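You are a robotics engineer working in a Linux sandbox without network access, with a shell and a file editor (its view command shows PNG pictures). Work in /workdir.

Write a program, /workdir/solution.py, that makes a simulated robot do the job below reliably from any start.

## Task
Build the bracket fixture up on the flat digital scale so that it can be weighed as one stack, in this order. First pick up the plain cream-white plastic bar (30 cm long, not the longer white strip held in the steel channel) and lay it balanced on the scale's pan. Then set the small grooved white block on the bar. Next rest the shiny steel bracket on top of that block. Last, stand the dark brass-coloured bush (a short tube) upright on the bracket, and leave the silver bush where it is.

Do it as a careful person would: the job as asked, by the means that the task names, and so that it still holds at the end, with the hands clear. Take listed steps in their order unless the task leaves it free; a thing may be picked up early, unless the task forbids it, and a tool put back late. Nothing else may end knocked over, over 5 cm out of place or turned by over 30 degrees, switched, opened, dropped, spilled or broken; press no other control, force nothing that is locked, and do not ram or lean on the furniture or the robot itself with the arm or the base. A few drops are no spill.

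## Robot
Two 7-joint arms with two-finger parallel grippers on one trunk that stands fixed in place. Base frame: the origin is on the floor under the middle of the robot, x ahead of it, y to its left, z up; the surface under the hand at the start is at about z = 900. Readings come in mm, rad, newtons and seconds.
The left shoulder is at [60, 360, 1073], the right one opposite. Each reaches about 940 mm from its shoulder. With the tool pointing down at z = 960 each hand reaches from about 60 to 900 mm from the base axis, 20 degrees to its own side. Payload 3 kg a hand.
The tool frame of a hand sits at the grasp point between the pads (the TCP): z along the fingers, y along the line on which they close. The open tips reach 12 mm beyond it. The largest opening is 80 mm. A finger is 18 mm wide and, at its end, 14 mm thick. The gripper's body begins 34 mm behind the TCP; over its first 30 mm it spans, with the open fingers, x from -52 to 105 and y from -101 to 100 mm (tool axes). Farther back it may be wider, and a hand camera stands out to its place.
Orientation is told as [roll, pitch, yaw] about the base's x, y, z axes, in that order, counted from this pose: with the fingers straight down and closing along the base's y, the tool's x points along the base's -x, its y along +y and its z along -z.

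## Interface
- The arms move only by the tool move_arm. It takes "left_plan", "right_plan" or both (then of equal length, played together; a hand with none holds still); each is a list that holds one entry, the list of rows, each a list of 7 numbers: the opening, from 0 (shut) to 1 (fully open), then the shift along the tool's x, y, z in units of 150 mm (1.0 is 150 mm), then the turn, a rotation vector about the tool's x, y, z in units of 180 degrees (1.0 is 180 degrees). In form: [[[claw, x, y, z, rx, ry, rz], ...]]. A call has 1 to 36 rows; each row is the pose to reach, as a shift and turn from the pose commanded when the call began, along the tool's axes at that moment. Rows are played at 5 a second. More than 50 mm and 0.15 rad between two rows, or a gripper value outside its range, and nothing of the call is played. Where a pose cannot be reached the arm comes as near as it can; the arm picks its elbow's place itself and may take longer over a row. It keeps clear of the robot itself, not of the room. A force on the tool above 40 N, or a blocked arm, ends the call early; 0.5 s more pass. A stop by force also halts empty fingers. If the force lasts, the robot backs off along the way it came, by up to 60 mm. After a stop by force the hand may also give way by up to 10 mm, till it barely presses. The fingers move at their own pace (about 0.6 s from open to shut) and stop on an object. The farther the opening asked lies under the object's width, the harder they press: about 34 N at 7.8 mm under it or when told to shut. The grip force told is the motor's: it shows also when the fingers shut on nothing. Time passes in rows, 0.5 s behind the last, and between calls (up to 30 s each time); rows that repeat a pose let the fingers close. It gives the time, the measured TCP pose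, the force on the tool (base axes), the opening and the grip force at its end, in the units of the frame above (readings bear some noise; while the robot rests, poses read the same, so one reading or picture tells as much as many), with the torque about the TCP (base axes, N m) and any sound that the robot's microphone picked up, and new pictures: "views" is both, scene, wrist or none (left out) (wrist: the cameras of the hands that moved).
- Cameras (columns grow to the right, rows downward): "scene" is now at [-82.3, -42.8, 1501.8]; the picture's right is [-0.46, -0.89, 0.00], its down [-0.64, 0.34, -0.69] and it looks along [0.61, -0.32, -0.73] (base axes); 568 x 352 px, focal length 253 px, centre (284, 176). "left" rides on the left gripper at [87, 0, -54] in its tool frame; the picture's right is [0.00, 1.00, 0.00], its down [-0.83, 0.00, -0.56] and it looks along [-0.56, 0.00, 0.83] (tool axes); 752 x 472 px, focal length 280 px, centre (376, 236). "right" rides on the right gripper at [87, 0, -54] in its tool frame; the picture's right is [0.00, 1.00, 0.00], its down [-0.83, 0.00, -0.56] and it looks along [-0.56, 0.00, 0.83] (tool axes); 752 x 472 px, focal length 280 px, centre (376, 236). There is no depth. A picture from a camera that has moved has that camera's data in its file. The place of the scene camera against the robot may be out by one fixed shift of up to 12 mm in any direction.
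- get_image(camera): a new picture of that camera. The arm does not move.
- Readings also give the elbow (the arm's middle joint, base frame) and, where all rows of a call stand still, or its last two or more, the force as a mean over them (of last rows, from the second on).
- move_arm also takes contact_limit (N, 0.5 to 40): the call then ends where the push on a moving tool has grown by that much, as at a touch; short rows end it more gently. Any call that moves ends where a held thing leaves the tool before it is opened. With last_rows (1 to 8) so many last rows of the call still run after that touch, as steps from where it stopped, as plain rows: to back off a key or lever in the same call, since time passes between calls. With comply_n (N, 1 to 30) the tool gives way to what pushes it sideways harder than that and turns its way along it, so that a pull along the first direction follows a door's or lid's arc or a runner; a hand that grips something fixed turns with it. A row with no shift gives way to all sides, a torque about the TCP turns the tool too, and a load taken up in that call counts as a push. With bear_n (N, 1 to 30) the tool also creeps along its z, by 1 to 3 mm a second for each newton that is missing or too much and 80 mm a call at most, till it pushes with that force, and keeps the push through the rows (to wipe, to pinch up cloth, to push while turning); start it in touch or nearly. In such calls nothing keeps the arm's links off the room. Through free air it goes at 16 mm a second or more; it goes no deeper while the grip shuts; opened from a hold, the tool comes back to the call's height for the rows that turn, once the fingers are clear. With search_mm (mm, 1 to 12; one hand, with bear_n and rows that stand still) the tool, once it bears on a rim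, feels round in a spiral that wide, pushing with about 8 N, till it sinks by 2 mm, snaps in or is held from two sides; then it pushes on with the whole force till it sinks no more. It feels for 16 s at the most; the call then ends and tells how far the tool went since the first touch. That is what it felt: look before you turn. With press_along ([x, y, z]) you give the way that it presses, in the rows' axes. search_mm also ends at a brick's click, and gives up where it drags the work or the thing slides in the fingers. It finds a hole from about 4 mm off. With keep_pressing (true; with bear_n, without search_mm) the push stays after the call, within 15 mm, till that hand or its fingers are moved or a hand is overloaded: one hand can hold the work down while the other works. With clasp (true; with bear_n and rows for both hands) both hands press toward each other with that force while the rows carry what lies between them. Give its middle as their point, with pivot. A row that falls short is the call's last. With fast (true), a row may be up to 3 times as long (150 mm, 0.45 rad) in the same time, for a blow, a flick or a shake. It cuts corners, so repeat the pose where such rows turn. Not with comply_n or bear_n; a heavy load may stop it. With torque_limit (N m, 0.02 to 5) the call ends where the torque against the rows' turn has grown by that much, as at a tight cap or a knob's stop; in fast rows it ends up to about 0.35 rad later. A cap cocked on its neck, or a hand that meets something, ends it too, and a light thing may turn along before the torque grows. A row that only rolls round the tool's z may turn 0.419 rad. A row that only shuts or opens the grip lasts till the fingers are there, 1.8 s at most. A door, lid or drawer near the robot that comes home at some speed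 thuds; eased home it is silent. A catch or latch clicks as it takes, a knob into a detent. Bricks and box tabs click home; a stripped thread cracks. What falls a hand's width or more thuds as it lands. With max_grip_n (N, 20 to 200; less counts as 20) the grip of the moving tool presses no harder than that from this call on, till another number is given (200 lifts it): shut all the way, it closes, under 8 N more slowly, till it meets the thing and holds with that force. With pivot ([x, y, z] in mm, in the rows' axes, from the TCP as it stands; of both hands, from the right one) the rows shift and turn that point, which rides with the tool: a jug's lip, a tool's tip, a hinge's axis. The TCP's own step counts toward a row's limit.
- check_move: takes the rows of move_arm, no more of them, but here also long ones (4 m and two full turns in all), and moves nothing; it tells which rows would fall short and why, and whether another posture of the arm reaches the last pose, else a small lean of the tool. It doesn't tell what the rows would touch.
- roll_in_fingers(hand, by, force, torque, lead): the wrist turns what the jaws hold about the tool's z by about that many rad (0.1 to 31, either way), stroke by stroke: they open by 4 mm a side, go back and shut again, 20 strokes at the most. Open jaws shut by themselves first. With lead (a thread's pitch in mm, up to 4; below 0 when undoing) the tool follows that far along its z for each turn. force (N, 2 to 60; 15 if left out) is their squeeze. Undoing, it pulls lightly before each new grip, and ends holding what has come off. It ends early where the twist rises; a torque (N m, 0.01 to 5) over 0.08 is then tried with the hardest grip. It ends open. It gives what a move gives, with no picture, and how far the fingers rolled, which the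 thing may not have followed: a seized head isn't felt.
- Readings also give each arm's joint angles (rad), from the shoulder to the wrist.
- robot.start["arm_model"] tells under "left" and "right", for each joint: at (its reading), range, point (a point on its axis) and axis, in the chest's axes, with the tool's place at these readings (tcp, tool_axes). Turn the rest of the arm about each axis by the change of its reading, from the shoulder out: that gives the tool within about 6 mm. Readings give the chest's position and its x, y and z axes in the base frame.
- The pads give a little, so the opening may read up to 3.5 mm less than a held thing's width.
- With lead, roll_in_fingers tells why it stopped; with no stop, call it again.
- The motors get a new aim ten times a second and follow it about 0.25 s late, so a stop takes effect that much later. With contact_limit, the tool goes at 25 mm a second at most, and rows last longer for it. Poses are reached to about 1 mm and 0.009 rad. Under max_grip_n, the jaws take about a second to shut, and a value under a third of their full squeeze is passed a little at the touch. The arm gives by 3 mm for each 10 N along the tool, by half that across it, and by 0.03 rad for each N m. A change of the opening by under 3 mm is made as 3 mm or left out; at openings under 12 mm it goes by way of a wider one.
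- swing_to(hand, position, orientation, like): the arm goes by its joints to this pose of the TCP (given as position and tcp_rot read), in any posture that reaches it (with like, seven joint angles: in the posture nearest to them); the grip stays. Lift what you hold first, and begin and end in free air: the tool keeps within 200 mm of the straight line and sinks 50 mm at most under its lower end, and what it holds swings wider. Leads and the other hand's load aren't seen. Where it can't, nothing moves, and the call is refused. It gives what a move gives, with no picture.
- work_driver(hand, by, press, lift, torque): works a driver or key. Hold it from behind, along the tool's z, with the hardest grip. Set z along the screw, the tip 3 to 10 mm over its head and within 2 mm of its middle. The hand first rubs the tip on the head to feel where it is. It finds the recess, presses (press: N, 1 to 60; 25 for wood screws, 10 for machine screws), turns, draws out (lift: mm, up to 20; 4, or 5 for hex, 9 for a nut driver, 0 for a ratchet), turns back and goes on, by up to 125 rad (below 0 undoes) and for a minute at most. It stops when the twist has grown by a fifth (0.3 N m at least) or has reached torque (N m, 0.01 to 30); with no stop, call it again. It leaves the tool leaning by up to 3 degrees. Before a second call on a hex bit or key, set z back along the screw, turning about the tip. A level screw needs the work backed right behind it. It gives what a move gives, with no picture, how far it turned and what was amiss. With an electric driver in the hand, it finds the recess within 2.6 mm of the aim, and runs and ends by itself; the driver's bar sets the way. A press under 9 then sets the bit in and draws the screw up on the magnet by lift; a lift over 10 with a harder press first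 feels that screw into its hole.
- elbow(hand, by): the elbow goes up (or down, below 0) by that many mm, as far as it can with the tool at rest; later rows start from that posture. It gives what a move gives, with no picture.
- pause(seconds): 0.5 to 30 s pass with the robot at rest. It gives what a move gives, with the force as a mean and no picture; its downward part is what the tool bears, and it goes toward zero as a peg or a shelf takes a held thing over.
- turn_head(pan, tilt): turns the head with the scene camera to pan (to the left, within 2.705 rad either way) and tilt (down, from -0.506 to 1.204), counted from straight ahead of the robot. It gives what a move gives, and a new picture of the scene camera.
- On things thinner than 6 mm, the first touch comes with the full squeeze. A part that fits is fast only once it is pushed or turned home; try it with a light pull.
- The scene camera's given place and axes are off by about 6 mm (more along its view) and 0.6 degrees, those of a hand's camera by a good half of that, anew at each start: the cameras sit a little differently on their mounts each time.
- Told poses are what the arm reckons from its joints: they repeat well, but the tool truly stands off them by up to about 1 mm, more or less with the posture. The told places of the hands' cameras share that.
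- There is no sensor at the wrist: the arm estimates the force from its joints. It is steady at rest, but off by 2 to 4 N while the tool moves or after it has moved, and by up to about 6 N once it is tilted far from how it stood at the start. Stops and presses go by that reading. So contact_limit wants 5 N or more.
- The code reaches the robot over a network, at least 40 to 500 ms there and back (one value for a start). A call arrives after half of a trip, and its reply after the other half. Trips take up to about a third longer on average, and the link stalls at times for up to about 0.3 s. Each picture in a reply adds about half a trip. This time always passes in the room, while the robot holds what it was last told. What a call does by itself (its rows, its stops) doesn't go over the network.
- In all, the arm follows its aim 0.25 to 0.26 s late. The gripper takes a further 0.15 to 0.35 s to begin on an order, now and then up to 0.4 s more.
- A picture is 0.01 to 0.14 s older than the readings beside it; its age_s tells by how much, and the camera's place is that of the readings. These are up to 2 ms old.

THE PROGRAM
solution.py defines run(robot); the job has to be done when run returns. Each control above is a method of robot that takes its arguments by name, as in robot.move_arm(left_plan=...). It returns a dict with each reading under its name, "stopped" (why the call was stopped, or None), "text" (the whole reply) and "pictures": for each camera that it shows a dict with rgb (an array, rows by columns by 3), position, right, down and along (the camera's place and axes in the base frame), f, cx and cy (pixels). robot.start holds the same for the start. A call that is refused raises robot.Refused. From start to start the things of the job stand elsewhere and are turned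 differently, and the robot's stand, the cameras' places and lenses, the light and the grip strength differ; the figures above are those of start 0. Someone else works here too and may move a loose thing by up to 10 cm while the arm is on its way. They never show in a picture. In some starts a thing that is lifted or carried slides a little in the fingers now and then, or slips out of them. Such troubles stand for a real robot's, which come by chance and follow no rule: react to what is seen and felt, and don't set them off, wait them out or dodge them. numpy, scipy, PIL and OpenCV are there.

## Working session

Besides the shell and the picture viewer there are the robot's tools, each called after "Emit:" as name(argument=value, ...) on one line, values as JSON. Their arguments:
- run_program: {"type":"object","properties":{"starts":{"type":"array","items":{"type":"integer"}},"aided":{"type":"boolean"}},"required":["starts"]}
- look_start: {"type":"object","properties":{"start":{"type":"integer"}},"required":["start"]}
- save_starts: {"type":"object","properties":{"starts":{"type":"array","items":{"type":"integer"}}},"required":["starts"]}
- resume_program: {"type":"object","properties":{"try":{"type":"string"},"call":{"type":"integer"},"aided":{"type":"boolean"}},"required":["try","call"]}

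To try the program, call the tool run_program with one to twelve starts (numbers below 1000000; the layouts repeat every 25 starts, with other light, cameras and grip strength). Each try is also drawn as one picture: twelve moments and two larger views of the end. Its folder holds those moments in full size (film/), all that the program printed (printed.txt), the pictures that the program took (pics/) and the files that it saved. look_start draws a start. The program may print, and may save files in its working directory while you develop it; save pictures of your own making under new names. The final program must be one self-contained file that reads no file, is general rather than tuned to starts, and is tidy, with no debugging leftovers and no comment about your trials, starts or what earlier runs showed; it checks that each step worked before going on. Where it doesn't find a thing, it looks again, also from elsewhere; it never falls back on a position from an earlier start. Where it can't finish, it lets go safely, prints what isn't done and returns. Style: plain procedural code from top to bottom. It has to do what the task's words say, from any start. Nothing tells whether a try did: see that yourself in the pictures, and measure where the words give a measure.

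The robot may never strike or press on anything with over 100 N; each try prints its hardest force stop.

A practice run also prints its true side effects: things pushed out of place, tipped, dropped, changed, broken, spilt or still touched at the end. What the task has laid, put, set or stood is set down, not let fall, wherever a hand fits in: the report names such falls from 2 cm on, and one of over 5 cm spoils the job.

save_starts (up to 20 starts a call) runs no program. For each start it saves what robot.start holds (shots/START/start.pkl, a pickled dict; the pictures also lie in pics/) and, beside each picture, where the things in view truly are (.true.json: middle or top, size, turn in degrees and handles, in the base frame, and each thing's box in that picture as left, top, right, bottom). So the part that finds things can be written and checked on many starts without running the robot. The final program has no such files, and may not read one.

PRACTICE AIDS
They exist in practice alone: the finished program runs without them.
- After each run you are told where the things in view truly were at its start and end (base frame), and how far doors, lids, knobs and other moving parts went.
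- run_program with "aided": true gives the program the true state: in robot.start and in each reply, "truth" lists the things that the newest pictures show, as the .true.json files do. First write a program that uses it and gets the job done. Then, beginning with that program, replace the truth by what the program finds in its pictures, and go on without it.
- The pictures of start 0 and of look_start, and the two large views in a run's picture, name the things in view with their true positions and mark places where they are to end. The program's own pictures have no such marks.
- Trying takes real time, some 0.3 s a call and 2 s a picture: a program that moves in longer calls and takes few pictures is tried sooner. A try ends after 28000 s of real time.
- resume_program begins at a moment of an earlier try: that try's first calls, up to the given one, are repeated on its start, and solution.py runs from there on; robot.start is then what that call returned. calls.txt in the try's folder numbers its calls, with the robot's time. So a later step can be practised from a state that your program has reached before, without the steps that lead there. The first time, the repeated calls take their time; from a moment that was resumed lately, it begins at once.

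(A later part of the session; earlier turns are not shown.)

```bash
cd /workdir; sed -n 850,1242p solution.py
```

```text
        cost += np.min(costs, 0)
    order = np.argsort(cost)
    order = order[np.sort(np.unique(numbers[order, 3], return_index=True)[1])]
    return [(cost[k], goals[k], {hand: spins[hand][k] for hand in HANDS}) for k in order[:12]]


def choose_bar_goal(job, start, spin_choices):
    """The roomiest goal that both arms can really reach, and a little more."""
    for cost, goal, spins in bar_goals(job, start, spin_choices):
        above = raised(goal, start[2, 3] - goal[2, 3])
        past = goal @ frame((0, 0, 5), 0.05 * wrap(heading(goal) - heading(start)))
        bars = [*bar_path(start, above, 40), *bar_path(above, past, 60), past, raised(past, 60)]
        paths = cradle_paths(bars, spins, [0] * (len(bars) - 2) + [22, 22])
        lead_in = {hand: line(hand, [tool_of(job, hand), paths[hand][0]], 45) for hand in HANDS}
        count = max(len(path) for path in lead_in.values())
        if reachable(job, {hand: [*lead_in[hand], *[paths[hand][0]] * (count - len(lead_in[hand])), *paths[hand]]
                           for hand in HANDS}):
            return {"goal": goal, "spins": spins, "cost": cost}
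    raise Trouble("the hands can't take the bar to the pan")


def carry_bar(job, end, step=18, **options):
    """Moves the cradle; the bar's pose is noted as it goes."""
    try:
        return play(job, cradle_paths(bar_path(job["things"]["bar"], end, step), job["cradle"]), **options)
    finally:
        left, right = (tool_of(job, hand) @ inverse(cradle(np.eye(4), hand, job["cradle"][hand])) for hand in HANDS)
        job["things"]["bar"] = frame((left[:3, 3] + right[:3, 3]) / 2, heading(left))


def carry_bar_over(job, place, height):
    carry_bar(job, raised(place, height - place[2, 3]))


def leave_bar(job):
    """Draws the hands apart, so that the bar settles, and lifts them away."""
    play(job, cradle_paths([job["things"]["bar"]] * 14, job["cradle"], np.linspace(0, 4.3, 14) ** 2))
    job["cradle"] = None
    play(job, {hand: line(hand, [tool_of(job, hand), raised(tool_of(job, hand), 120)], 20) for hand in HANDS})


def lay_bar(job):
    """Lifts the bar in the cradle of both hands and lays it on the pan."""
    if job["things"]["bar"][1, 0] < 0:
        job["things"]["bar"] = job["things"]["bar"] @ frame(yaw=np.pi)
    job["opening"].update(dict.fromkeys(HANDS, BAR_OPENING))
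    start, either = raised(job["things"]["bar"], 55), dict.fromkeys(HANDS, (0, np.pi))
    plan = choose_bar_goal(job, start, either)
    if make_room(job, "bar", plan, lambda trial: choose_bar_goal(trial, start, either)):
        return
    spins = plan["spins"]
    if plan["cost"] > 45:
        raise Trouble("there is no room for the bar on the pan")

    play(job, {hand: free_path(job, hand, cradle(raised(job["things"]["bar"], 110), hand, spins[hand], 21))
               for hand in HANDS})
    confirm(job, "bar", [look(job, hand) for hand in HANDS], 20)

    bar, kept = job["things"]["bar"], {hand: [spins[hand]] for hand in HANDS}
    goal = choose_bar_goal(job, raised(bar, 55), kept)["goal"]
    under = raised(bar, max(-11, BENCH + 26 - bar[2, 3]))
    if play(job, {hand: line(hand, [tool_of(job, hand), cradle(raised(bar, 60), hand, spins[hand], 21),
                                    cradle(under, hand, spins[hand], 21)], 8) for hand in HANDS}, contact_limit=10):
        raise Trouble("a hand met something beside the bar")
    play(job, cradle_paths([under] * 6, spins, np.linspace(21, 0, 6)))
    job["cradle"], job["things"]["bar"], job["bar's rest"] = spins, under, bar
    carry_bar(job, raised(bar, 55), 10)
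    if sum(job["reply"][hand + "_force"][2] for hand in HANDS) > -0.5:
        raise Trouble("the hands don't bear the bar")

    for _ in range(3):
        carry_bar_over(job, goal, bar[2, 3] + 55)
        if confirm(job, "scale", hide_things(job, [look(job, hand) for hand in HANDS], ["bar", "bin"])) < 12:
            break
        goal = choose_bar_goal(job, job["things"]["bar"], kept)["goal"]

    carry_bar(job, raised(goal, 50), 25)
    if carry_bar(job, raised(goal, 8), 5, contact_limit=12):
        raise Trouble("something is in the way over the pan")
    leave_bar(job)
    job["things"]["bar"], job["stirred"] = goal, True


# ---------------------------------------------------------------- the things that one hand takes

# Where a thing is pinched: the point between the fingertips, the width there, the opening, and a handicap.
PINCHES = {
    "block": [((x, 0, 3), 60, 80, abs(x) / 12) for x in (0, -18, 18, -34, 34)]
    + [((0, y, 16.5), 18, 28, 9) for y in (-21, 21)],
    "bracket": [((16, 0.5, 8), 64, 80, 0), ((11, 32, 13), 2, 26, 5), ((20, -31, 9), 2, 26, 5)],
    "bush": [((0, 0, 13), 30, 54, 0), ((0, 0, 22), 30, 54, 7)],
}
TOPPLED_PINCHES = {
    "block": [((x, 0, 38), 26, 48, abs(x) / 12) for x in (0, -25, 25)],
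    "bush": [((0, 0, 5), 35, 55, 13), ((0, 0, 21), 35, 55, 20)],
}
# How a toppled thing is tilted as it is set down, so that it rights itself when let go, and a handicap.
STANCES = {
    "block": [(frame((0, -13, 0), roll=0.58) @ frame((0, 13, 0)), 0)],
    "bush": [(frame((0, 0, 20.8), pitch=-1.31) @ frame((0, 0, -15)), 0), (frame(), 12)],
}
UPENDING_GRIP = frame(yaw=np.pi) @ frame((-5, 0, 17), pitch=-0.35) @ DOWN
CARRY_MARGIN = 28


def grips(job, name):
    """For each pinch: its width and opening, then tool poses in the thing's frame as they come and once they
    hold, and their handicaps. The jaws may come askew to a thing that leans sideways, and right it as they shut."""
    pose, form = job["things"][name], job["forms"][name]
    yaws = np.linspace(0, 2 * np.pi, 12 if name == "bush" else 2, endpoint=False)
    if form is TOPPLED["bush"]:
        tools = np.array([UPENDING_GRIP, frame(yaw=np.pi) @ UPENDING_GRIP])
        yield 30, 50, tools, tools, np.array([0.0, 13.0])
        yaws = (-np.pi / 2, np.pi / 2)
    leaning = tilt(pose) > 0.12
    skews = np.linspace(0, np.clip(-np.arcsin(pose[2, 1]), -0.5, 0.5), 4) if leaning else [0]
    for (x, y, z), width, opening, handicap in (PINCHES if form is SHAPES[name] else TOPPLED_PINCHES)[name]:
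        middle = frame((x, y, 15))
        for skew in skews if opening - width > 15 else [0]:
            yaw, lean, higher = grid(yaws, np.radians(np.arange(-24, 49, 6)), (0, 5, 10) if leaning else [0]).T
            heights = z + higher + 12 * np.cos(lean) + 9 * np.abs(np.sin(lean))
            holds = frames(np.column_stack(np.broadcast_arrays(x, y, heights, yaw, 0, lean))) @ DOWN
            comes = middle @ frame(roll=skew) @ inverse(middle) @ holds
            edges = apply(inverse(comes), form["points"])[:, :, None]
            fit = length(beyond(np.maximum(PALM_BOXES[:, 0] - edges, edges - PALM_BOXES[:, 1]), 0)).min((1, 2)) > 5
            handicaps = handicap + 4 * (lean ** 2 + tilt(pose @ comes @ DOWN) ** 2) + 15 * skew ** 2 + higher / 3
            if fit.any():
                yield width, opening, comes[fit], holds[fit], handicaps[fit]


def reach_cost(job, name, hand, tools, opening, floor):
    """The cost of tool poses at a thing and on the way to it. Within the bracket the jaws must lie along it."""
    skip, across = [name], 0
    if name == "bush" and "bracket" in job["things"] and floor > BENCH + 50:
        skip, across = [name, "bracket"], (tools[..., :3, 1] @ job["things"]["bracket"][:3, 1] / 0.2) ** 2
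    return across + np.maximum(*(pose_cost(job, hand, backed_off(tools, distance), opening, skip, floor)
                                 for distance in (0, 70)))


def stack_goals(job, name):
    """Poses of a thing on its seat, with a cost: the bracket must leave a hand room for the bush."""
    turns = np.radians(np.arange(0, 360, 15))
    goals = seat(job, name) @ frames([[0, 0, 0, turn, 0, 0] for turn in turns])
    costs = 0.5 * np.abs(np.sin(turns)) * (name == "block")
    if name == "bracket":
        later = np.array([goals @ BUSH_SEAT @ frame((0, 0, 25), yaw) @ DOWN for yaw in (-np.pi / 2, np.pi / 2)])
        costs = np.min([pose_cost(job, hand, later, 44, [name], goals[0, 2, 3]) for hand in HANDS], (0, 1))
    return goals, costs


def bench_goals(job, name):
    """Poses of a thing on free bench, with a cost: a bush that is laid down again must lie well for upending."""
    spots = grid(np.arange(420, 740, 40), np.arange(-200, 520, 40), [BENCH])
    costs = (beyond(SHAPES[name]["size"][0] / 2 + 95, clearance(job, spots[:, None], [name])) / 8
             + beyond(280, length(spots - seat(job, "bar")[:3, 3])) / 8
             + length(spots - job["things"][name][:3, 3]) / 150)
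    stances = [(frame(), 0)] if job["forms"][name] is SHAPES[name] else STANCES[name]
    choices = [(frame(spots[k], yaw) @ stance, costs[k] + handicap) for k in np.argsort(costs)[:5]
               for yaw in np.radians(np.arange(0, 360, 30)) for stance, handicap in stances]
    goals, costs = (np.array(column) for column in zip(*choices))
    if job["forms"][name] is TOPPLED["bush"]:
        later = np.min([pose_cost(job, hand, goals @ UPENDING_GRIP, 50, [name]) for hand in HANDS], 0)
        costs += later * (tilt(goals) < 0.1)
    return goals, costs


def carry_path(job, name, hand, grip, start, goal):
    """From a tool pose that holds a thing to just over the thing's goal."""
    size = job["forms"][name]["size"]
    load = apply(inverse(grip), grid(*(np.linspace(-s / 2, s / 2, int(s / 12) + 2) for s in size[:2]), (0, size[2])))
    body = np.vstack([hand_points(size[1]), load])
    first, last = raised(start, CARRY_MARGIN), raised(goal @ grip, CARRY_MARGIN)
    return [*line(hand, [start, first], 25)[:-1], *route(job, hand, first, last, body, CARRY_MARGIN - 1, [name], 25)]


def choose_transfer(job, name, goals, goal_costs):
    """The roomiest hand, grip and goal that the arm can really reach."""
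    pose, picks, plans = job["things"][name], [], []
    for width, opening, comes, holds, handicaps in grips(job, name):
        for hand in HANDS:
            costs = handicaps + reach_cost(job, name, hand, pose @ comes, opening, corners(job, name)[:, 2].min())
            for palm in job["failed"]:
                costs += 15 * np.exp(-length(apply(pose @ comes, PALM) - palm).mean(1) / 30)
            picks += [{"cost": cost, "hand": hand, "come": come, "hold": hold, "width": width, "opening": opening}
                      for cost, come, hold in zip(costs, comes, holds)]
    floor = apply(goals, job["forms"][name]["corners"])[..., 2].min()
    for pick in sorted(picks, key=lambda pick: pick["cost"])[:60]:
        hand, tools = pick["hand"], goals @ pick["hold"]
        twist = arm_state(hand, tools)[1] - arm_state(hand, pose @ pick["come"])[1]
        costs = (pick["cost"] + goal_costs + 0.3 * np.abs(twist)
                 + reach_cost(job, name, hand, tools, min(80, pick["width"] + 16), floor))
        plans += [{**pick, "cost": costs[k], "goal": goals[k]} for k in np.argsort(costs)[:2]]
    for plan in sorted(plans, key=lambda plan: plan["cost"])[:50]:
        hand, first, last = plan["hand"], pose @ plan["come"], plan["goal"] @ plan["hold"]
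        there = free_path(job, hand, backed_off(first, 70))
        onward = carry_path(job, name, hand, plan["hold"], first, plan["goal"])
        if reachable(job, {hand: [*there, *onward, last, backed_off(last, 70)]}):
            return plan
    return {"cost": 1000}


def pick_up(job, name, plan):
    """Goes over a thing, sees that it is still there, feels its way down and grips it."""
    if plan["cost"] > 70:
        lose(job, name)
        raise Trouble(f"no hand can take the {name} to its place")
    hand, tool = plan["hand"], job["things"][name] @ plan["come"]
    job["opening"][hand] = plan["opening"]
    job["failed"].append(apply(tool, PALM))
    feeling = {"contact_limit": 12} if plan["cost"] > 20 else {}
    if play(job, {hand: free_path(job, hand, backed_off(tool, 70))}, **feeling):
        raise Trouble(f"the hand met something over the {name}")
    confirm(job, name, [look(job, hand)], 15)
    tool, job["stirred"] = job["things"][name] @ plan["come"], True
    move(job, hand, backed_off(tool, 55))
    if move(job, hand, tool, step=5, contact_limit=7):
        raise Trouble(f"the hand met something on its way to the {name}")
    set_opening(job, [hand], 0)
    width = job["reply"][hand + "_grip_width"]
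    if width < 1 or (abs(width - plan["width"]) > 7 and stands_level(job, name)):
        job["opening"][hand] = plan["opening"]
        raise Trouble(f"the grip on the {name} missed")
    job["failed"].pop()
    job["dropped"].discard(name)
    job["held"] = hand, name, plan["hold"]


def check_hold(job):
    """Sees how the held thing sits in the fingers now."""
    hand, name, grip = job["held"]
    view, form = look(job, hand), job["forms"][name]
    tool = view["tool"]
    pose, edge, _ = refine([view], form, tool @ inverse(grip), (4, 1, 3, 0.03, 0.08, 0.04), tool[:3, :3], 0.018)
    if edge > form["needs"][0]:
        job["held"] = hand, name, inverse(pose) @ tool


def lower(job, hand, depth):
    """Lowers a hand until it bears on something; a touch counts only if it is felt twice."""
    bottom, last = raised(tool_of(job, hand), -depth), np.inf
    while move(job, hand, bottom, step=2 if depth < 50 else 4, contact_limit=6):
        height = tool_of(job, hand)[2, 3]
        if last - height < 2:
            return True
        last = height
    return False


def release(job):
    """Opens the hand a little and draws it back."""
    hand, name, grip = job["held"]
    job["things"][name] = tool_of(job, hand) @ inverse(grip)
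    job["held"] = None
    set_opening(job, [hand], min(80, job["reply"][hand + "_grip_width"] + 16))
    move(job, hand, backed_off(tool_of(job, hand), 70), step=10)


def put_down(job, goal):
    """Carries the held thing over its goal, lowers it till it is borne, and lets go."""
    hand, name, grip = job["held"]
    play(job, {hand: carry_path(job, name, hand, grip, tool_of(job, hand), goal)})
    check_hold(job)
    tool = goal @ job["held"][2]
    move(job, hand, raised(tool, CARRY_MARGIN), step=8)
    if not lower(job, hand, CARRY_MARGIN + 12):
        raise Trouble(f"nothing bears the {name}")
    release(job)
    job["things"][name] = goal


def set_aside(job, name):
    """Puts a thing on free bench, the right way up if it can; there it has to be found again."""
    plan = choose_transfer(job, name, *bench_goals(job, name))
    pick_up(job, name, plan)
    put_down(job, plan["goal"])
    lose(job, name)


def make_room(job, name, plan, replan):
    """Sets aside a thing that is due later, if the plan for this one is much better without it there."""
    gains = {}
    for other in STACK[STACK.index(name) + 1:]:
        if plan["cost"] > 11 and other in job["things"]:
            rest = {key: pose for key, pose in job["things"].items() if key != other}
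            gains[other] = plan["cost"] - replan({**job, "things": rest})["cost"]
    if max(gains.values(), default=0) < 9:
        return False
    set_aside(job, max(gains, key=gains.get))
    return True


def stack_up(job, name):
    plan = choose_transfer(job, name, *stack_goals(job, name))
    if not make_room(job, name, plan, lambda trial: choose_transfer(trial, name, *stack_goals(trial, name))):
        pick_up(job, name, plan)
        put_down(job, plan["goal"])


# ---------------------------------------------------------------- the job

def let_go(job):
    """After a step that failed: sets down what is still held, and draws the hands back."""
    if job["cradle"]:
        rest = job["bar's rest"]
        carry_bar_over(job, job["things"]["bar"], rest[2, 3] + 55)
        carry_bar_over(job, rest, rest[2, 3] + 55)
        carry_bar(job, raised(rest, 8), 5, contact_limit=12)
        leave_bar(job)
        lose(job, "bar")
    if job["held"]:
        hand, name, grip = job["held"]
        trail = np.array(job["trail"][hand])
        stop = np.argmin(length(trail[:, :3, 3] - tool_of(job, hand)[:3, 3]))
        set_opening(job, [hand], 0)
        slipped = job["reply"][hand + "_grip_width"] < 1
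        if not slipped:
            lower(job, hand, tool_of(job, hand)[2, 3] - BENCH)
        release(job)
        if slipped:
            job["things"][name] = trail[max(0, stop - 2)] @ inverse(grip)
        lose(job, name)
        job["dropped"].add(name)
    for hand in HANDS:
        tool = tool_of(job, hand)
        if tool[2, 3] < BENCH + 140:
            set_opening(job, [hand], job["opening"][hand])
            move(job, hand, backed_off(tool, 50), step=10)


def recover(job):
    """Frees the hands and parks them."""
    for _ in range(3):
        try:
            let_go(job)
            park(job)
            return
        except (Trouble, job["robot"].Refused) as trouble:
            print("While letting go:", trouble)


def uppermost(job, name):
    """The thing itself or, if later things of the job lie on it, the last of those."""
    for other in STACK[STACK.index(name) + 1:]:
        place = job["things"].get(other, frame())[:3, 3]
        if place[2] > job["things"][name][2, 3] + 1 and beside_thing(job, name, place[None])[0] < 0:
            name = other
    return name


def take_step(job, name):
    """Does what is needed next to get a thing onto the stack."""
    if name not in job["things"]:
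        look_for(job, name)
    elif uppermost(job, name) != name or not stands_level(job, name):
        set_aside(job, uppermost(job, name))
    elif name == "bar":
        lay_bar(job)
    else:
        stack_up(job, name)


def run(robot):
    job = {
        "robot": robot, "reply": robot.start, "opening": dict.fromkeys(HANDS, 80), "trail": {},
        "held": None,           # the hand, the thing, and the tool's pose in the thing's frame
        "cradle": None,         # each hand's spin while they bear the bar
        "lens": None,           # each hand camera's calibration
        "things": {},           # the poses that are known
        "forms": dict(SHAPES),  # whether each thing stands or lies toppled
        "lost": {},             # the last poses of things that have to be found again
        "dropped": set(),       # things that fell since they were last set down
        "failed": [],           # where the palm was in grips that didn't work
        "stirred": False,       # whether the stack has to be checked
        "clutter": [], "surveys": 0, "searches": 0,
    }
    for _ in range(60):
        to_do = [name for name in STACK if not in_place(job, name)]
        try:
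            if job["lost"]:
                look_for(job, next(iter(job["lost"])))
            elif job["stirred"]:
                review(job)
            elif to_do:
                take_step(job, to_do[0])
            else:
                print("The stack stands on the scale.")
                return
            park(job)
        except (Trouble, robot.Refused) as trouble:
            print("Trying again:", trouble)
            recover(job)
    undone = [f"placing the {name}" for name in STACK[1:] if not in_place(job, name)]
    print("Not done:", ", ".join(undone) or "the last check of the stack")
```

```bash
cd /workdir; ps aux | grep t14 | head; cat dev/t14.py; nproc
```

```text
agent     6466  0.0  0.0   4320  2636 ?        S    12:52   0:00 grep t14
import pickle,sys,glob
for f in ('p1','p2','p3'): exec(open(f'dev/{f}.py').read())
np.set_printoptions(suppress=True,precision=2,linewidth=200)
out={}
seen=set()
for run in sorted(glob.glob('runs/0[12][0-9]_start*')):
    s=int(run.split('start')[1])
    if int(run[5:8]) not in (12,17,18,19,22,23) or s in seen: continue
    try: R=pickle.load(open(run+'/rec.pkl','rb'))
    except Exception: continue
    seen.add(s); lens=R[8]['lens']
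    views=[make_view(r['pic'],r['tool'],80,lens[r['hand']]) for r in R[:8]]
    job={'things':{},'forms':dict(SHAPES),'lost':{},'dropped':set(),'clutter':[]}
    for name in SHAPES:
        fits=level_fits(views,SHAPES[name],level_guesses(job,name,SHAPES[name],views,WHOLE_BENCH))
        note_best(job,name,fits); P=job['things'].get(name)
        if P is None: print(run,'missing',name); continue
        best=[f for f in fits if f[0] is P][0]
        oth=[f for f in fits if length(f[0][:3,3]-P[:3,3])>12 and f[1]>f[3]['needs'][0] and f[2]>f[3]['needs'][1]]
        out.setdefault(name,[]).append((best[1],best[2],best[1]+.4*best[2]-max([f[1]+.4*f[2] for f in oth],default=0),s))
        if name!='scale': views=hide_things(job,views,[name])
    out.setdefault('bench',[]).append((lens['left']['bench'].mean(),lens['right']['bench'].mean(),length(lens['left']['shift']),s))
print(len(seen))
for k,v in out.items():
    v=np.array(v); print(k,SHAPES.get(k,{}).get('needs'),*[f"{np.sort(v[:,i])[:3]}@{int(v[np.argmin(v[:,i]),3])} med {np.median(v[:,i]):.2f} |" for i in range(3)])
2
```

Emit:
run_program(starts=[300,302,306,309,312,314,315,316,317,320,321,322])

```text
start 300: the program ran to its end; ended at 281 s after 122 calls; force stops 0; side effects: none; picture: runs/024_start300/film.png
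truly, at the start (base frame, mm): white bar middle [460.0, -250.0, 1036.0], turned -90.0 degrees; parts scale pan top [488.0, -76.0, 918.0], turned -90.0 degrees; white nest block middle [869.0, 41.0, 913.0], turned -163.0 degrees; steel bracket middle [727.0, -330.0, 917.0], turned -160.0 degrees; brass bush middle [862.0, -84.0, 917.0], turned -173.0 degrees; parts bin middle [470.0, -250.0, 962.0], turned -90.0 degrees; blue reset button middle [695.0, -505.0, 977.0], slid to -0.0 (shut 0.0, open 4.0); green push button middle [695.0, -553.0, 977.0], slid to -0.0 (shut 0.0, open 4.0); yellow weld button middle [695.0, -601.0, 977.0], slid to -0.0 (shut 0.0, open 4.0); parts scale middle [470.0, -76.0, 909.0], turned -90.0 degrees; white teach button middle [695.0, -649.0, 977.0], slid to -0.0 (shut 0.0, open 4.0); steel bush middle [690.0, 14.0, 917.0], turned -90.0 degrees; parts scale tare button middle [384.0, -131.0, 919.0], slid to -0.0 (shut 0.0, open 2.0)
truly, at the end (base frame, mm): white bar middle [481.0, -67.0, 929.0], turned -15.0 degrees; parts scale pan top [488.0, -76.0, 918.0], turned -90.0 degrees; white nest block middle [480.0, -68.0, 953.0], turned 149.0 degrees; steel bracket middle [481.0, -66.0, 983.0], turned 132.0 degrees; brass bush middle [475.0, -57.0, 986.0], turned -128.0 degrees; parts bin middle [470.0, -250.0, 962.0], turned -90.0 degrees; blue reset button middle [695.0, -505.0, 977.0], slid to -0.0 (shut 0.0, open 4.0); green push button middle [695.0, -553.0, 977.0], slid to -0.0 (shut 0.0, open 4.0); yellow weld button middle [695.0, -601.0, 977.0], slid to -0.0 (shut 0.0, open 4.0); white teach button middle [695.0, -649.0, 977.0], slid to -0.0 (shut 0.0, open 4.0)
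truly, parts that move: blue reset button slides from 0 (shut) to 4 (open) mm: -0 at the start, -0 to -0 on the way, -0 at the end; green push button slides from 0 (shut) to 4 (open) mm: -0 at the start, -0 to -0 on the way, -0 at the end; yellow weld button slides from 0 (shut) to 4 (open) mm: -0 at the start, -0 to -0 on the way, -0 at the end; white teach button slides from 0 (shut) to 4 (open) mm: -0 at the start, -0 to -0 on the way, -0 at the end; parts scale tare button slides from 0 (shut) to 2 (open) mm: -0 at the start, -0 to -0 on the way, -0 at the end; red main switch turns from 0 (shut) to 90 (open) degrees: 90 at the start, 90 to 90 on the way, 90 at the end; red emergency stop button slides from 0 (shut) to 8 (open) mm: 0 at the start, 0 to 0 on the way, 0 at the end; press ram slides from 0 (shut) to 62 (open) mm: -0 at the start, -0 to -0 on the way, -0 at the end
The stack stands on the scale.

start 302: the program ran to its end; ended at 309 s after 144 calls; force stops 0; side effects: none; picture: runs/024_start302/film.png
truly, at the start (base frame, mm): white bar middle [410.0, -300.0, 1036.0], turned -90.0 degrees; parts scale pan top [438.0, 144.0, 918.0], turned -90.0 degrees; white nest block middle [616.0, 393.0, 913.0], turned -112.0 degrees; steel bracket middle [591.0, -67.0, 917.0], turned -28.0 degrees; brass bush middle [435.0, -5.0, 917.0], turned 142.0 degrees; steel bush middle [640.0, 234.0, 917.0], turned -90.0 degrees; parts scale middle [420.0, 144.0, 909.0], turned -90.0 degrees; parts bin middle [420.0, -300.0, 962.0], turned -90.0 degrees
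truly, at the end (base frame, mm): white bar middle [441.0, 144.0, 929.0], turned -105.0 degrees; white nest block middle [442.0, 142.0, 953.0], turned -105.0 degrees; steel bracket middle [441.0, 142.0, 983.0], turned -16.0 degrees; brass bush middle [452.0, 138.0, 986.0], turned 147.0 degrees; parts bin middle [420.0, -300.0, 962.0], turned -90.0 degrees; blue reset button middle [645.0, -555.0, 977.0], slid to -0.0 (shut 0.0, open 4.0); green push button middle [645.0, -603.0, 977.0], slid to -0.0 (shut 0.0, open 4.0); sponge middle [600.0, 720.0, 916.0]
truly, parts that move: blue reset button slides from 0 (shut) to 4 (open) mm: -0 at the start, -0 to -0 on the way, -0 at the end; green push button slides from 0 (shut) to 4 (open) mm: -0 at the start, -0 to -0 on the way, -0 at the end; yellow weld button slides from 0 (shut) to 4 (open) mm: -0 at the start, -0 to -0 on the way, -0 at the end; white teach button slides from 0 (shut) to 4 (open) mm: -0 at the start, -0 to -0 on the way, -0 at the end; parts scale tare button slides from 0 (shut) to 2 (open) mm: -0 at the start, -0 to -0 on the way, -0 at the end; press ram slides from 0 (shut) to 62 (open) mm: -0 at the start, -0 to -0 on the way, -0 at the end; red main switch turns from 0 (shut) to 90 (open) degrees: 90 at the start, 90 to 90 on the way, 90 at the end; red emergency stop button slides from 0 (shut) to 8 (open) mm: 0 at the start, 0 to 0 on the way, 0 at the end
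The stack stands on the scale.

start 306: the program ran to its end; ended at 344 s after 144 calls; force stops 0; side effects: none; picture: runs/024_start306/film.png
truly, at the start (base frame, mm): white bar middle [460.0, -300.0, 1036.0], turned -90.0 degrees; parts scale pan top [488.0, -56.0, 918.0], turned -90.0 degrees; white nest block middle [569.0, 279.0, 913.0], turned 6.0 degrees; steel bracket middle [753.0, -174.0, 917.0], turned 135.0 degrees; brass bush middle [537.0, 178.0, 917.0], turned -42.0 degrees; parts bin middle [470.0, -300.0, 962.0], turned -90.0 degrees; blue reset button middle [695.0, -555.0, 977.0], slid to -0.0 (shut 0.0, open 4.0); parts scale middle [470.0, -56.0, 909.0], turned -90.0 degrees; steel bush middle [690.0, 34.0, 917.0], turned -90.0 degrees; green push button middle [695.0, -603.0, 977.0], slid to -0.0 (shut 0.0, open 4.0)
truly, at the end (base frame, mm): white bar middle [480.0, -50.0, 929.0], turned -8.0 degrees; parts scale pan top [488.0, -56.0, 918.0], turned -90.0 degrees; white nest block middle [480.0, -50.0, 953.0], turned -8.0 degrees; steel bracket middle [484.0, -52.0, 983.0], turned 153.0 degrees; brass bush middle [475.0, -45.0, 986.0], turned -70.0 degrees; parts bin middle [470.0, -300.0, 962.0], turned -90.0 degrees; blue reset button middle [695.0, -555.0, 977.0], slid to -0.0 (shut 0.0, open 4.0); green push button middle [695.0, -603.0, 977.0], slid to -0.0 (shut 0.0, open 4.0); yellow weld button middle [695.0, -651.0, 977.0], slid to -0.0 (shut 0.0, open 4.0)
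truly, parts that move: blue reset button slides from 0 (shut) to 4 (open) mm: -0 at the start, -0 to -0 on the way, -0 at the end; green push button slides from 0 (shut) to 4 (open) mm: -0 at the start, -0 to -0 on the way, -0 at the end; yellow weld button slides from 0 (shut) to 4 (open) mm: -0 at the start, -0 to -0 on the way, -0 at the end; parts scale tare button slides from 0 (shut) to 2 (open) mm: -0 at the start, -0 to -0 on the way, -0 at the end; white teach button slides from 0 (shut) to 4 (open) mm: -0 at the start, -0 to -0 on the way, -0 at the end; red main switch turns from 0 (shut) to 90 (open) degrees: 90 at the start, 90 to 90 on the way, 90 at the end; red emergency stop button slides from 0 (shut) to 8 (open) mm: 0 at the start, 0 to 0 on the way, 0 at the end; press ram slides from 0 (shut) to 62 (open) mm: -0 at the start, -0 to -0 on the way, -0 at the end
Trying again: stopped in row 7 (right hand): the held thing left the tool; the commanded pose is now the measured one
The stack stands on the scale.

start 309: the program ran to its end; ended at 278 s after 115 calls; force stops 0; side effects: none; picture: runs/024_start309/film.png
truly, at the start (base frame, mm): white bar middle [410.0, -350.0, 1036.0], turned -90.0 degrees; parts scale pan top [517.0, -20.0, 918.0], turned -90.0 degrees; white nest block middle [547.0, 333.0, 913.0], turned -9.0 degrees; steel bracket middle [906.0, -77.0, 917.0], turned -121.0 degrees; brass bush middle [661.0, -201.0, 917.0], turned 24.0 degrees; steel bush middle [719.0, 70.0, 917.0], turned -90.0 degrees; parts bin middle [420.0, -350.0, 962.0], turned -90.0 degrees; parts scale middle [499.0, -20.0, 909.0], turned -90.0 degrees; blue reset button middle [645.0, -605.0, 977.0], slid to -0.0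 (shut 0.0, open 4.0); green push button middle [645.0, -653.0, 977.0], slid to -0.0 (shut 0.0, open 4.0)
truly, at the end (base frame, mm): white bar middle [517.0, -13.0, 929.0], turned -67.0 degrees; parts scale pan top [517.0, -20.0, 918.0], turned -90.0 degrees; white nest block middle [517.0, -13.0, 953.0], turned -68.0 degrees; steel bracket middle [518.0, -18.0, 983.0], turned -120.0 degrees; brass bush middle [514.0, -27.0, 986.0], turned 53.0 degrees; parts bin middle [420.0, -350.0, 962.0], turned -90.0 degrees; blue reset button middle [645.0, -605.0, 977.0], slid to -0.0 (shut 0.0, open 4.0); green push button middle [645.0, -653.0, 977.0], slid to -0.0 (shut 0.0, open 4.0); sponge middle [600.0, 670.0, 916.0]; yellow weld button middle [645.0, -701.0, 977.0], slid to -0.0 (shut 0.0, open 4.0)
truly, parts that move: blue reset button slides from 0 (shut) to 4 (open) mm: -0 at the start, -0 to -0 on the way, -0 at the end; green push button slides from 0 (shut) to 4 (open) mm: -0 at the start, -0 to -0 on the way, -0 at the end; yellow weld button slides from 0 (shut) to 4 (open) mm: -0 at the start, -0 to -0 on the way, -0 at the end; white teach button slides from 0 (shut) to 4 (open) mm: -0 at the start, -0 to -0 on the way, -0 at the end; parts scale tare button slides from 0 (shut) to 2 (open) mm: -0 at the start, -0 to -0 on the way, -0 at the end; red main switch turns from 0 (shut) to 90 (open) degrees: 90 at the start, 90 to 90 on the way, 90 at the end; red emergency stop button slides from 0 (shut) to 8 (open) mm: 0 at the start, 0 to 0 on the way, 0 at the end; press ram slides from 0 (shut) to 62 (open) mm: -0 at the start, -0 to -0 on the way, -0 at the end
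The stack stands on the scale.

start 312: the program ran to its end; ended at 260 s after 113 calls; force stops 0; side effects: none; picture: runs/024_start312/film.png
truly, at the start (base frame, mm): white bar middle [460.0, -250.0, 1036.0], turned -90.0 degrees; parts scale pan top [488.0, 265.0, 918.0], turned -90.0 degrees; white nest block middle [531.0, 481.0, 913.0], turned 80.0 degrees; steel bracket middle [688.0, -3.0, 917.0], turned -51.0 degrees; brass bush middle [804.0, 122.0, 917.0], turned 131.0 degrees; parts scale middle [470.0, 265.0, 909.0], turned -90.0 degrees; parts bin middle [470.0, -250.0, 962.0], turned -90.0 degrees; steel bush middle [690.0, 355.0, 917.0], turned -90.0 degrees; parts scale tare button middle [384.0, 210.0, 919.0], slid to -0.0 (shut 0.0, open 2.0)
truly, at the end (base frame, mm): white bar middle [480.0, 256.0, 929.0], turned -75.0 degrees; white nest block middle [482.0, 255.0, 953.0], turned 106.0 degrees; steel bracket middle [482.0, 257.0, 983.0], turned -29.0 degrees; brass bush middle [494.0, 252.0, 986.0], turned -166.0 degrees; parts bin middle [470.0, -250.0, 962.0], turned -90.0 degrees; parts scale middle [470.0, 265.0, 909.0], turned -90.0 degrees; parts scale tare button middle [384.0, 210.0, 919.0], slid to -0.0 (shut 0.0, open 2.0); blue reset button middle [695.0, -505.0, 977.0], slid to -0.0 (shut 0.0, open 4.0); green push button middle [695.0, -553.0, 977.0], slid to -0.0 (shut 0.0, open 4.0); yellow weld button middle [695.0, -601.0, 977.0], slid to -0.0 (shut 0.0, open 4.0); white teach button middle [695.0, -649.0, 977.0], slid to -0.0 (shut 0.0, open 4.0)
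truly, parts that move: parts scale tare button slides from 0 (shut) to 2 (open) mm: -0 at the start, -0 to -0 on the way, -0 at the end; blue reset button slides from 0 (shut) to 4 (open) mm: -0 at the start, -0 to -0 on the way, -0 at the end; green push button slides from 0 (shut) to 4 (open) mm: -0 at the start, -0 to -0 on the way, -0 at the end; yellow weld button slides from 0 (shut) to 4 (open) mm: -0 at the start, -0 to -0 on the way, -0 at the end; white teach button slides from 0 (shut) to 4 (open) mm: -0 at the start, -0 to -0 on the way, -0 at the end; red main switch turns from 0 (shut) to 90 (open) degrees: 90 at the start, 90 to 90 on the way, 90 at the end; red emergency stop button slides from 0 (shut) to 8 (open) mm: 0 at the start, 0 to 0 on the way, 0 at the end
The stack stands on the scale.

start 314: the program ran to its end; ended at 349 s after 148 calls; force stops 0; side effects: none; picture: runs/024_start314/film.png
truly, at the start (base frame, mm): white bar middle [310.0, -50.0, 1036.0], turned -90.0 degrees; parts scale pan top [428.0, 280.0, 918.0], turned -90.0 degrees; white nest block middle [567.0, 442.0, 913.0], turned -3.0 degrees; steel bracket middle [863.0, 175.0, 917.0], turned 76.0 degrees; brass bush middle [520.0, 133.0, 917.0], turned -103.0 degrees; steel bush middle [630.0, 370.0, 917.0], turned -90.0 degrees; nut middle [758.0, -5.0, 918.0], turned -90.0 degrees; nut middle [758.0, -49.0, 918.0], turned -50.0 degrees; parts bin middle [320.0, -50.0, 962.0], turned -90.0 degrees; steel parts dish middle [773.0, -25.0, 921.0], turned -90.0 degrees; nut middle [782.0, -27.0, 918.0], turned -70.0 degrees; parts scale middle [410.0, 280.0, 909.0], turned -90.0 degrees; blue reset button middle [545.0, -305.0, 977.0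], slid to -0.0 (shut 0.0, open 4.0); press ram middle [820.0, -320.0, 1120.0], slid to -0.0 (shut 0.0, open 62.0); green push button middle [545.0, -353.0, 977.0], slid to -0.0 (shut 0.0, open 4.0); parts scale tare button middle [324.0, 225.0, 919.0], slid to -0.0 (shut 0.0, open 2.0)
truly, at the end (base frame, mm): white bar middle [437.0, 278.0, 929.0], turned -83.0 degrees; parts scale pan top [428.0, 280.0, 918.0], turned -90.0 degrees; white nest block middle [438.0, 277.0, 953.0], turned -82.0 degrees; steel bracket middle [439.0, 277.0, 983.0], turned 82.0 degrees; brass bush middle [443.0, 286.0, 986.0], turned -78.0 degrees; red main switch middle [540.0, -525.0, 981.0], turned to 90.0 degrees (shut 0.0, open 90.0); red air valve middle [534.0, -704.0, 1051.0], turned to 90.0 degrees (shut 0.0, open 90.0); white teach button middle [545.0, -449.0, 977.0], slid to -0.0 (shut 0.0, open 4.0); black second-hand button middle [465.0, -675.0, 957.0], slid to -0.0 (shut 0.0, open 4.0); yellow weld button middle [545.0, -401.0, 977.0], slid to -0.0 (shut 0.0, open 4.0); green push button middle [545.0, -353.0, 977.0], slid to -0.0 (shut 0.0, open 4.0); black pressure knob middle [534.0, -776.0, 1055.0], turned to 180.0 degrees (shut 0.0, open 240.0); red emergency stop button middle [628.0, -525.0, 998.0], slid to 0.0 (shut 0.0, open 8.0); blue reset button middle [545.0, -305.0, 977.0], slid to -0.0 (shut 0.0, open 4.0); parts scale middle [410.0, 280.0, 909.0], turned -90.0 degrees; parts scale tare button middle [324.0, 225.0, 919.0], slid to -0.0 (shut 0.0, open 2.0)
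truly, parts that move: blue reset button slides from 0 (shut) to 4 (open) mm: -0 at the start, -0 to -0 on the way, -0 at the end; press ram slides from 0 (shut) to 62 (open) mm: -0 at the start, -0 to -0 on the way, -0 at the end; green push button slides from 0 (shut) to 4 (open) mm: -0 at the start, -0 to -0 on the way, -0 at the end; parts scale tare button slides from 0 (shut) to 2 (open) mm: -0 at the start, -0 to -0 on the way, -0 at the end; red main switch turns from 0 (shut) to 90 (open) degrees: 90 at the start, 90 to 90 on the way, 90 at the end; white teach button slides from 0 (shut) to 4 (open) mm: -0 at the start, -0 to -0 on the way, -0 at the end; yellow weld button slides from 0 (shut) to 4 (open) mm: -0 at the start, -0 to -0 on the way, -0 at the end; red emergency stop button slides from 0 (shut) to 8 (open) mm: 0 at the start, 0 to 0 on the way, 0 at the end
The stack stands on the scale.

start 315: the program ran to its end; ended at 277 s after 121 calls; force stops 0; side effects: none; picture: runs/024_start315/film.png
truly, at the start (base frame, mm): white bar middle [460.0, -350.0, 1036.0], turned -90.0 degrees; parts scale pan top [488.0, -94.0, 918.0], turned -90.0 degrees; white nest block middle [844.0, -17.0, 913.0], turned -52.0 degrees; steel bracket middle [733.0, -404.0, 917.0], turned -81.0 degrees; brass bush middle [789.0, 102.0, 917.0], turned -166.0 degrees; parts bin middle [470.0, -350.0, 962.0], turned -90.0 degrees; steel bush middle [690.0, -4.0, 917.0], turned -90.0 degrees; parts scale middle [470.0, -94.0, 909.0], turned -90.0 degrees; blue reset button middle [695.0, -605.0, 977.0], slid to -0.0 (shut 0.0, open 4.0); parts scale tare button middle [384.0, -149.0, 919.0], slid to -0.0 (shut 0.0, open 2.0); green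 push button middle [695.0, -653.0, 977.0], slid to -0.0 (shut 0.0, open 4.0)
truly, at the end (base frame, mm): white bar middle [480.0, -93.0, 929.0], turned -15.0 degrees; parts scale pan top [488.0, -94.0, 918.0], turned -90.0 degrees; white nest block middle [482.0, -94.0, 953.0], turned -16.0 degrees; steel bracket middle [482.0, -92.0, 983.0], turned -48.0 degrees; brass bush middle [490.0, -100.0, 986.0], turned -123.0 degrees; parts bin middle [470.0, -350.0, 962.0], turned -90.0 degrees; blue reset button middle [695.0, -605.0, 977.0], slid to -0.0 (shut 0.0, open 4.0); green push button middle [695.0, -653.0, 977.0], slid to -0.0 (shut 0.0, open 4.0)
truly, parts that move: blue reset button slides from 0 (shut) to 4 (open) mm: -0 at the start, -0 to -0 on the way, -0 at the end; parts scale tare button slides from 0 (shut) to 2 (open) mm: -0 at the start, -0 to -0 on the way, -0 at the end; green push button slides from 0 (shut) to 4 (open) mm: -0 at the start, -0 to -0 on the way, -0 at the end; yellow weld button slides from 0 (shut) to 4 (open) mm: -0 at the start, -0 to -0 on the way, -0 at the end; white teach button slides from 0 (shut) to 4 (open) mm: -0 at the start, -0 to -0 on the way, -0 at the end; red main switch turns from 0 (shut) to 90 (open) degrees: 90 at the start, 90 to 90 on the way, 90 at the end; red emergency stop button slides from 0 (shut) to 8 (open) mm: 0 at the start, 0 to 0 on the way, 0 at the end; press ram slides from 0 (shut) to 62 (open) mm: -0 at the start, -0 to -0 on the way, -0 at the end
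The stack stands on the scale.

start 316: the program ran to its end; ended at 437 s after 199 calls; force stops 0; side effects: none; picture: runs/024_start316/film.png
truly, at the start (base frame, mm): white bar middle [460.0, -300.0, 1036.0], turned -90.0 degrees; parts scale pan top [488.0, -33.0, 918.0], turned -90.0 degrees; white nest block middle [660.0, 216.0, 913.0], turned 17.0 degrees; steel bracket middle [835.0, -77.0, 917.0], turned 144.0 degrees; brass bush middle [615.0, -27.0, 917.0], turned 148.0 degrees; parts bin middle [470.0, -300.0, 962.0], turned -90.0 degrees; parts scale tare button middle [384.0, -88.0, 919.0], slid to -0.0 (shut 0.0, open 2.0); parts scale middle [470.0, -33.0, 909.0], turned -90.0 degrees; steel bush middle [690.0, 57.0, 917.0], turned -90.0 degrees
truly, at the end (base frame, mm): white bar middle [482.0, -32.0, 929.0], turned -15.0 degrees; parts scale pan top [488.0, -33.0, 918.0], turned -90.0 degrees; white nest block middle [482.0, -31.0, 953.0], turned -15.0 degrees; steel bracket middle [484.0, -29.0, 983.0], turned 164.0 degrees; brass bush middle [475.0, -26.0, 986.0], turned 152.0 degrees; parts bin middle [470.0, -300.0, 962.0], turned -90.0 degrees; blue reset button middle [695.0, -555.0, 977.0], slid to -0.0 (shut 0.0, open 4.0); green push button middle [695.0, -603.0, 977.0], slid to -0.0 (shut 0.0, open 4.0); yellow weld button middle [695.0, -651.0, 977.0], slid to -0.0 (shut 0.0, open 4.0)
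truly, parts that move: parts scale tare button slides from 0 (shut) to 2 (open) mm: -0 at the start, -0 to -0 on the way, -0 at the end; blue reset button slides from 0 (shut) to 4 (open) mm: -0 at the start, -0 to -0 on the way, -0 at the end; green push button slides from 0 (shut) to 4 (open) mm: -0 at the start, -0 to -0 on the way, -0 at the end; yellow weld button slides from 0 (shut) to 4 (open) mm: -0 at the start, -0 to -0 on the way, -0 at the end; white teach button slides from 0 (shut) to 4 (open) mm: -0 at the start, -0 to -0 on the way, -0 at the end; red main switch turns from 0 (shut) to 90 (open) degrees: 90 at the start, 90 to 90 on the way, 90 at the end; red emergency stop button slides from 0 (shut) to 8 (open) mm: 0 at the start, 0 to 0 on the way, 0 at the end
Trying again: stopped in row 6 (left hand): the held thing left the tool; the commanded pose is now the measured one
Trying again: stopped in row 9 (left hand): the held thing left the tool; the commanded pose is now the measured one
The stack stands on the scale.

start 317: the program ran to its end; ended at 423 s after 157 calls; force stops 0; side effects: none; picture: runs/024_start317/film.png
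truly, at the start (base frame, mm): white bar middle [410.0, -300.0, 1036.0], turned -90.0 degrees; parts scale pan top [438.0, 84.0, 918.0], turned -90.0 degrees; white nest block middle [501.0, 395.0, 913.0], turned -129.0 degrees; steel bracket middle [635.0, -137.0, 917.0], turned 121.0 degrees; brass bush middle [775.0, 153.0, 917.0], turned 0.0 degrees; parts bin middle [420.0, -300.0, 962.0], turned -90.0 degrees; steel bush middle [640.0, 174.0, 917.0], turned -90.0 degrees; parts scale middle [420.0, 84.0, 909.0], turned -90.0 degrees
truly, at the end (base frame, mm): white bar middle [447.0, 81.0, 929.0], turned -112.0 degrees; parts scale pan top [438.0, 84.0, 918.0], turned -90.0 degrees; white nest block middle [446.0, 78.0, 953.0], turned -127.0 degrees; steel bracket middle [449.0, 76.0, 983.0], turned 142.0 degrees; brass bush middle [442.0, 80.0, 986.0], turned 19.0 degrees; parts bin middle [420.0, -300.0, 962.0], turned -90.0 degrees; blue reset button middle [645.0, -555.0, 977.0], slid to -0.0 (shut 0.0, open 4.0); green push button middle [645.0, -603.0, 977.0], slid to -0.0 (shut 0.0, open 4.0); yellow weld button middle [645.0, -651.0, 977.0], slid to -0.0 (shut 0.0, open 4.0); white teach button middle [645.0, -699.0, 977.0], slid to -0.0 (shut 0.0, open 4.0); sponge middle [600.0, 720.0, 916.0]
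truly, parts that move: blue reset button slides from 0 (shut) to 4 (open) mm: -0 at the start, -0 to -0 on the way, -0 at the end; green push button slides from 0 (shut) to 4 (open) mm: -0 at the start, -0 to -0 on the way, -0 at the end; parts scale tare button slides from 0 (shut) to 2 (open) mm: -0 at the start, -0 to -0 on the way, -0 at the end; press ram slides from 0 (shut) to 62 (open) mm: -0 at the start, -0 to -0 on the way, -0 at the end; yellow weld button slides from 0 (shut) to 4 (open) mm: -0 at the start, -0 to -0 on the way, -0 at the end; white teach button slides from 0 (shut) to 4 (open) mm: -0 at the start, -0 to -0 on the way, -0 at the end; red main switch turns from 0 (shut) to 90 (open) degrees: 90 at the start, 90 to 90 on the way, 90 at the end; red emergency stop button slides from 0 (shut) to 8 (open) mm: 0 at the start, 0 to 0 on the way, 0 at the end
Trying again: the block isn't where it was
Trying again: stopped in row 6 (right hand): the held thing left the tool; the commanded pose is now the measured one
The stack stands on the scale.

start 320: the program ran to its end; ended at 262 s after 116 calls; force stops 0; side effects: none; picture: runs/024_start320/film.png
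truly, at the start (base frame, mm): white bar middle [410.0, -300.0, 1036.0], turned -90.0 degrees; parts scale pan top [438.0, 165.0, 918.0], turned -90.0 degrees; white nest block middle [849.0, 520.0, 913.0], turned 150.0 degrees; steel bracket middle [821.0, -45.0, 917.0], turned -148.0 degrees; brass bush middle [800.0, 268.0, 917.0], turned 44.0 degrees; parts scale middle [420.0, 165.0, 909.0], turned -90.0 degrees; steel bush middle [640.0, 255.0, 917.0], turned -90.0 degrees; parts bin middle [420.0, -300.0, 962.0], turned -90.0 degrees; parts scale tare button middle [334.0, 110.0, 919.0], slid to -0.0 (shut 0.0, open 2.0); nut middle [858.0, -255.0, 918.0], turned -90.0 degrees
truly, at the end (base frame, mm): white bar middle [438.0, 166.0, 929.0], turned -90.0 degrees; white nest block middle [438.0, 170.0, 953.0], turned 90.0 degrees; steel bracket middle [439.0, 170.0, 983.0], turned -122.0 degrees; brass bush middle [433.0, 162.0, 986.0], turned 15.0 degrees; parts bin middle [420.0, -300.0, 962.0], turned -90.0 degrees; blue reset button middle [645.0, -555.0, 977.0], slid to -0.0 (shut 0.0, open 4.0); green push button middle [645.0, -603.0, 977.0], slid to -0.0 (shut 0.0, open 4.0); yellow weld button middle [645.0, -651.0, 977.0], slid to -0.0 (shut 0.0, open 4.0); sponge middle [600.0, 720.0, 916.0]
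truly, parts that move: parts scale tare button slides from 0 (shut) to 2 (open) mm: -0 at the start, -0 to -0 on the way, -0 at the end; blue reset button slides from 0 (shut) to 4 (open) mm: -0 at the start, -0 to -0 on the way, -0 at the end; green push button slides from 0 (shut) to 4 (open) mm: -0 at the start, -0 to -0 on the way, -0 at the end; yellow weld button slides from 0 (shut) to 4 (open) mm: -0 at the start, -0 to -0 on the way, -0 at the end; white teach button slides from 0 (shut) to 4 (open) mm: -0 at the start, -0 to -0 on the way, -0 at the end; press ram slides from 0 (shut) to 62 (open) mm: -0 at the start, -0 to -0 on the way, -0 at the end; red main switch turns from 0 (shut) to 90 (open) degrees: 90 at the start, 90 to 90 on the way, 90 at the end
The stack stands on the scale.

start 321: the program ran to its end; ended at 399 s after 173 calls; force stops 0; side effects: none; picture: runs/024_start321/film.png
truly, at the start (base frame, mm): white bar middle [410.0, -350.0, 1036.0], turned -90.0 degrees; parts scale pan top [438.0, 162.0, 918.0], turned -90.0 degrees; white nest block middle [813.0, 427.0, 913.0], turned -102.0 degrees; steel bracket middle [482.0, -48.0, 917.0], turned -138.0 degrees; brass bush middle [704.0, 146.0, 917.0], turned -15.0 degrees; steel bush middle [640.0, 252.0, 917.0], turned -90.0 degrees; parts scale middle [420.0, 162.0, 909.0], turned -90.0 degrees; parts bin middle [420.0, -350.0, 962.0], turned -90.0 degrees
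truly, at the end (base frame, mm): white bar middle [437.0, 163.0, 929.0], turned -113.0 degrees; white nest block middle [437.0, 163.0, 953.0], turned -112.0 degrees; steel bracket middle [437.0, 165.0, 983.0], turned -129.0 degrees; brass bush middle [432.0, 157.0, 986.0], turned -30.0 degrees; parts bin middle [420.0, -350.0, 962.0], turned -90.0 degrees; blue reset button middle [645.0, -605.0, 977.0], slid to -0.0 (shut 0.0, open 4.0); sponge middle [600.0, 670.0, 916.0]; white teach button middle [645.0, -749.0, 977.0], slid to -0.0 (shut 0.0, open 4.0)
truly, parts that move: blue reset button slides from 0 (shut) to 4 (open) mm: -0 at the start, -0 to -0 on the way, -0 at the end; green push button slides from 0 (shut) to 4 (open) mm: -0 at the start, -0 to -0 on the way, -0 at the end; yellow weld button slides from 0 (shut) to 4 (open) mm: -0 at the start, -0 to -0 on the way, -0 at the end; white teach button slides from 0 (shut) to 4 (open) mm: -0 at the start, -0 to -0 on the way, -0 at the end; parts scale tare button slides from 0 (shut) to 2 (open) mm: -0 at the start, -0 to -0 on the way, -0 at the end; red main switch turns from 0 (shut) to 90 (open) degrees: 90 at the start, 90 to 90 on the way, 90 at the end; red emergency stop button slides from 0 (shut) to 8 (open) mm: 0 at the start, 0 to 0 on the way, 0 at the end
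Trying again: stopped in row 5 (left hand): the held thing left the tool; the commanded pose is now the measured one
Trying again: stopped in row 12 (left hand): the held thing left the tool; the commanded pose is now the measured one
The stack stands on the scale.

start 322: the program ran to its end; ended at 287 s after 115 calls; force stops 0; side effects: none; picture: runs/024_start322/film.png
truly, at the start (base frame, mm): white bar middle [460.0, -250.0, 1036.0], turned -90.0 degrees; parts scale pan top [488.0, 117.0, 918.0], turned -90.0 degrees; white nest block middle [854.0, 392.0, 913.0], turned -169.0 degrees; steel bracket middle [689.0, -67.0, 917.0], turned 3.0 degrees; brass bush middle [664.0, 27.0, 917.0], turned 179.0 degrees; parts bin middle [470.0, -250.0, 962.0], turned -90.0 degrees; parts scale middle [470.0, 117.0, 909.0], turned -90.0 degrees; parts scale tare button middle [384.0, 62.0, 919.0], slid to -0.0 (shut 0.0, open 2.0); blue reset button middle [695.0, -505.0, 977.0], slid to -0.0 (shut 0.0, open 4.0); nut middle [908.0, -205.0, 918.0], turned -90.0 degrees; nut middle [908.0, -249.0, 918.0], turned -50.0 degrees
truly, at the end (base frame, mm): white bar middle [488.0, 119.0, 929.0], turned -113.0 degrees; white nest block middle [488.0, 122.0, 953.0], turned -113.0 degrees; steel bracket middle [489.0, 124.0, 983.0], turned 21.0 degrees; brass bush middle [502.0, 126.0, 986.0], turned -162.0 degrees; parts bin middle [470.0, -250.0, 962.0], turned -90.0 degrees; blue reset button middle [695.0, -505.0, 977.0], slid to -0.0 (shut 0.0, open 4.0); green push button middle [695.0, -553.0, 977.0], slid to -0.0 (shut 0.0, open 4.0); yellow weld button middle [695.0, -601.0, 977.0], slid to -0.0 (shut 0.0, open 4.0)
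truly, parts that move: parts scale tare button slides from 0 (shut) to 2 (open) mm: -0 at the start, -0 to -0 on the way, -0 at the end; blue reset button slides from 0 (shut) to 4 (open) mm: -0 at the start, -0 to -0 on the way, -0 at the end; green push button slides from 0 (shut) to 4 (open) mm: -0 at the start, -0 to -0 on the way, -0 at the end; yellow weld button slides from 0 (shut) to 4 (open) mm: -0 at the start, -0 to -0 on the way, -0 at the end; white teach button slides from 0 (shut) to 4 (open) mm: -0 at the start, -0 to -0 on the way, -0 at the end; red main switch turns from 0 (shut) to 90 (open) degrees: 90 at the start, 90 to 90 on the way, 90 at the end; red emergency stop button slides from 0 (shut) to 8 (open) mm: 0 at the start, 0 to 0 on the way, 0 at the end
The stack stands on the scale.
```

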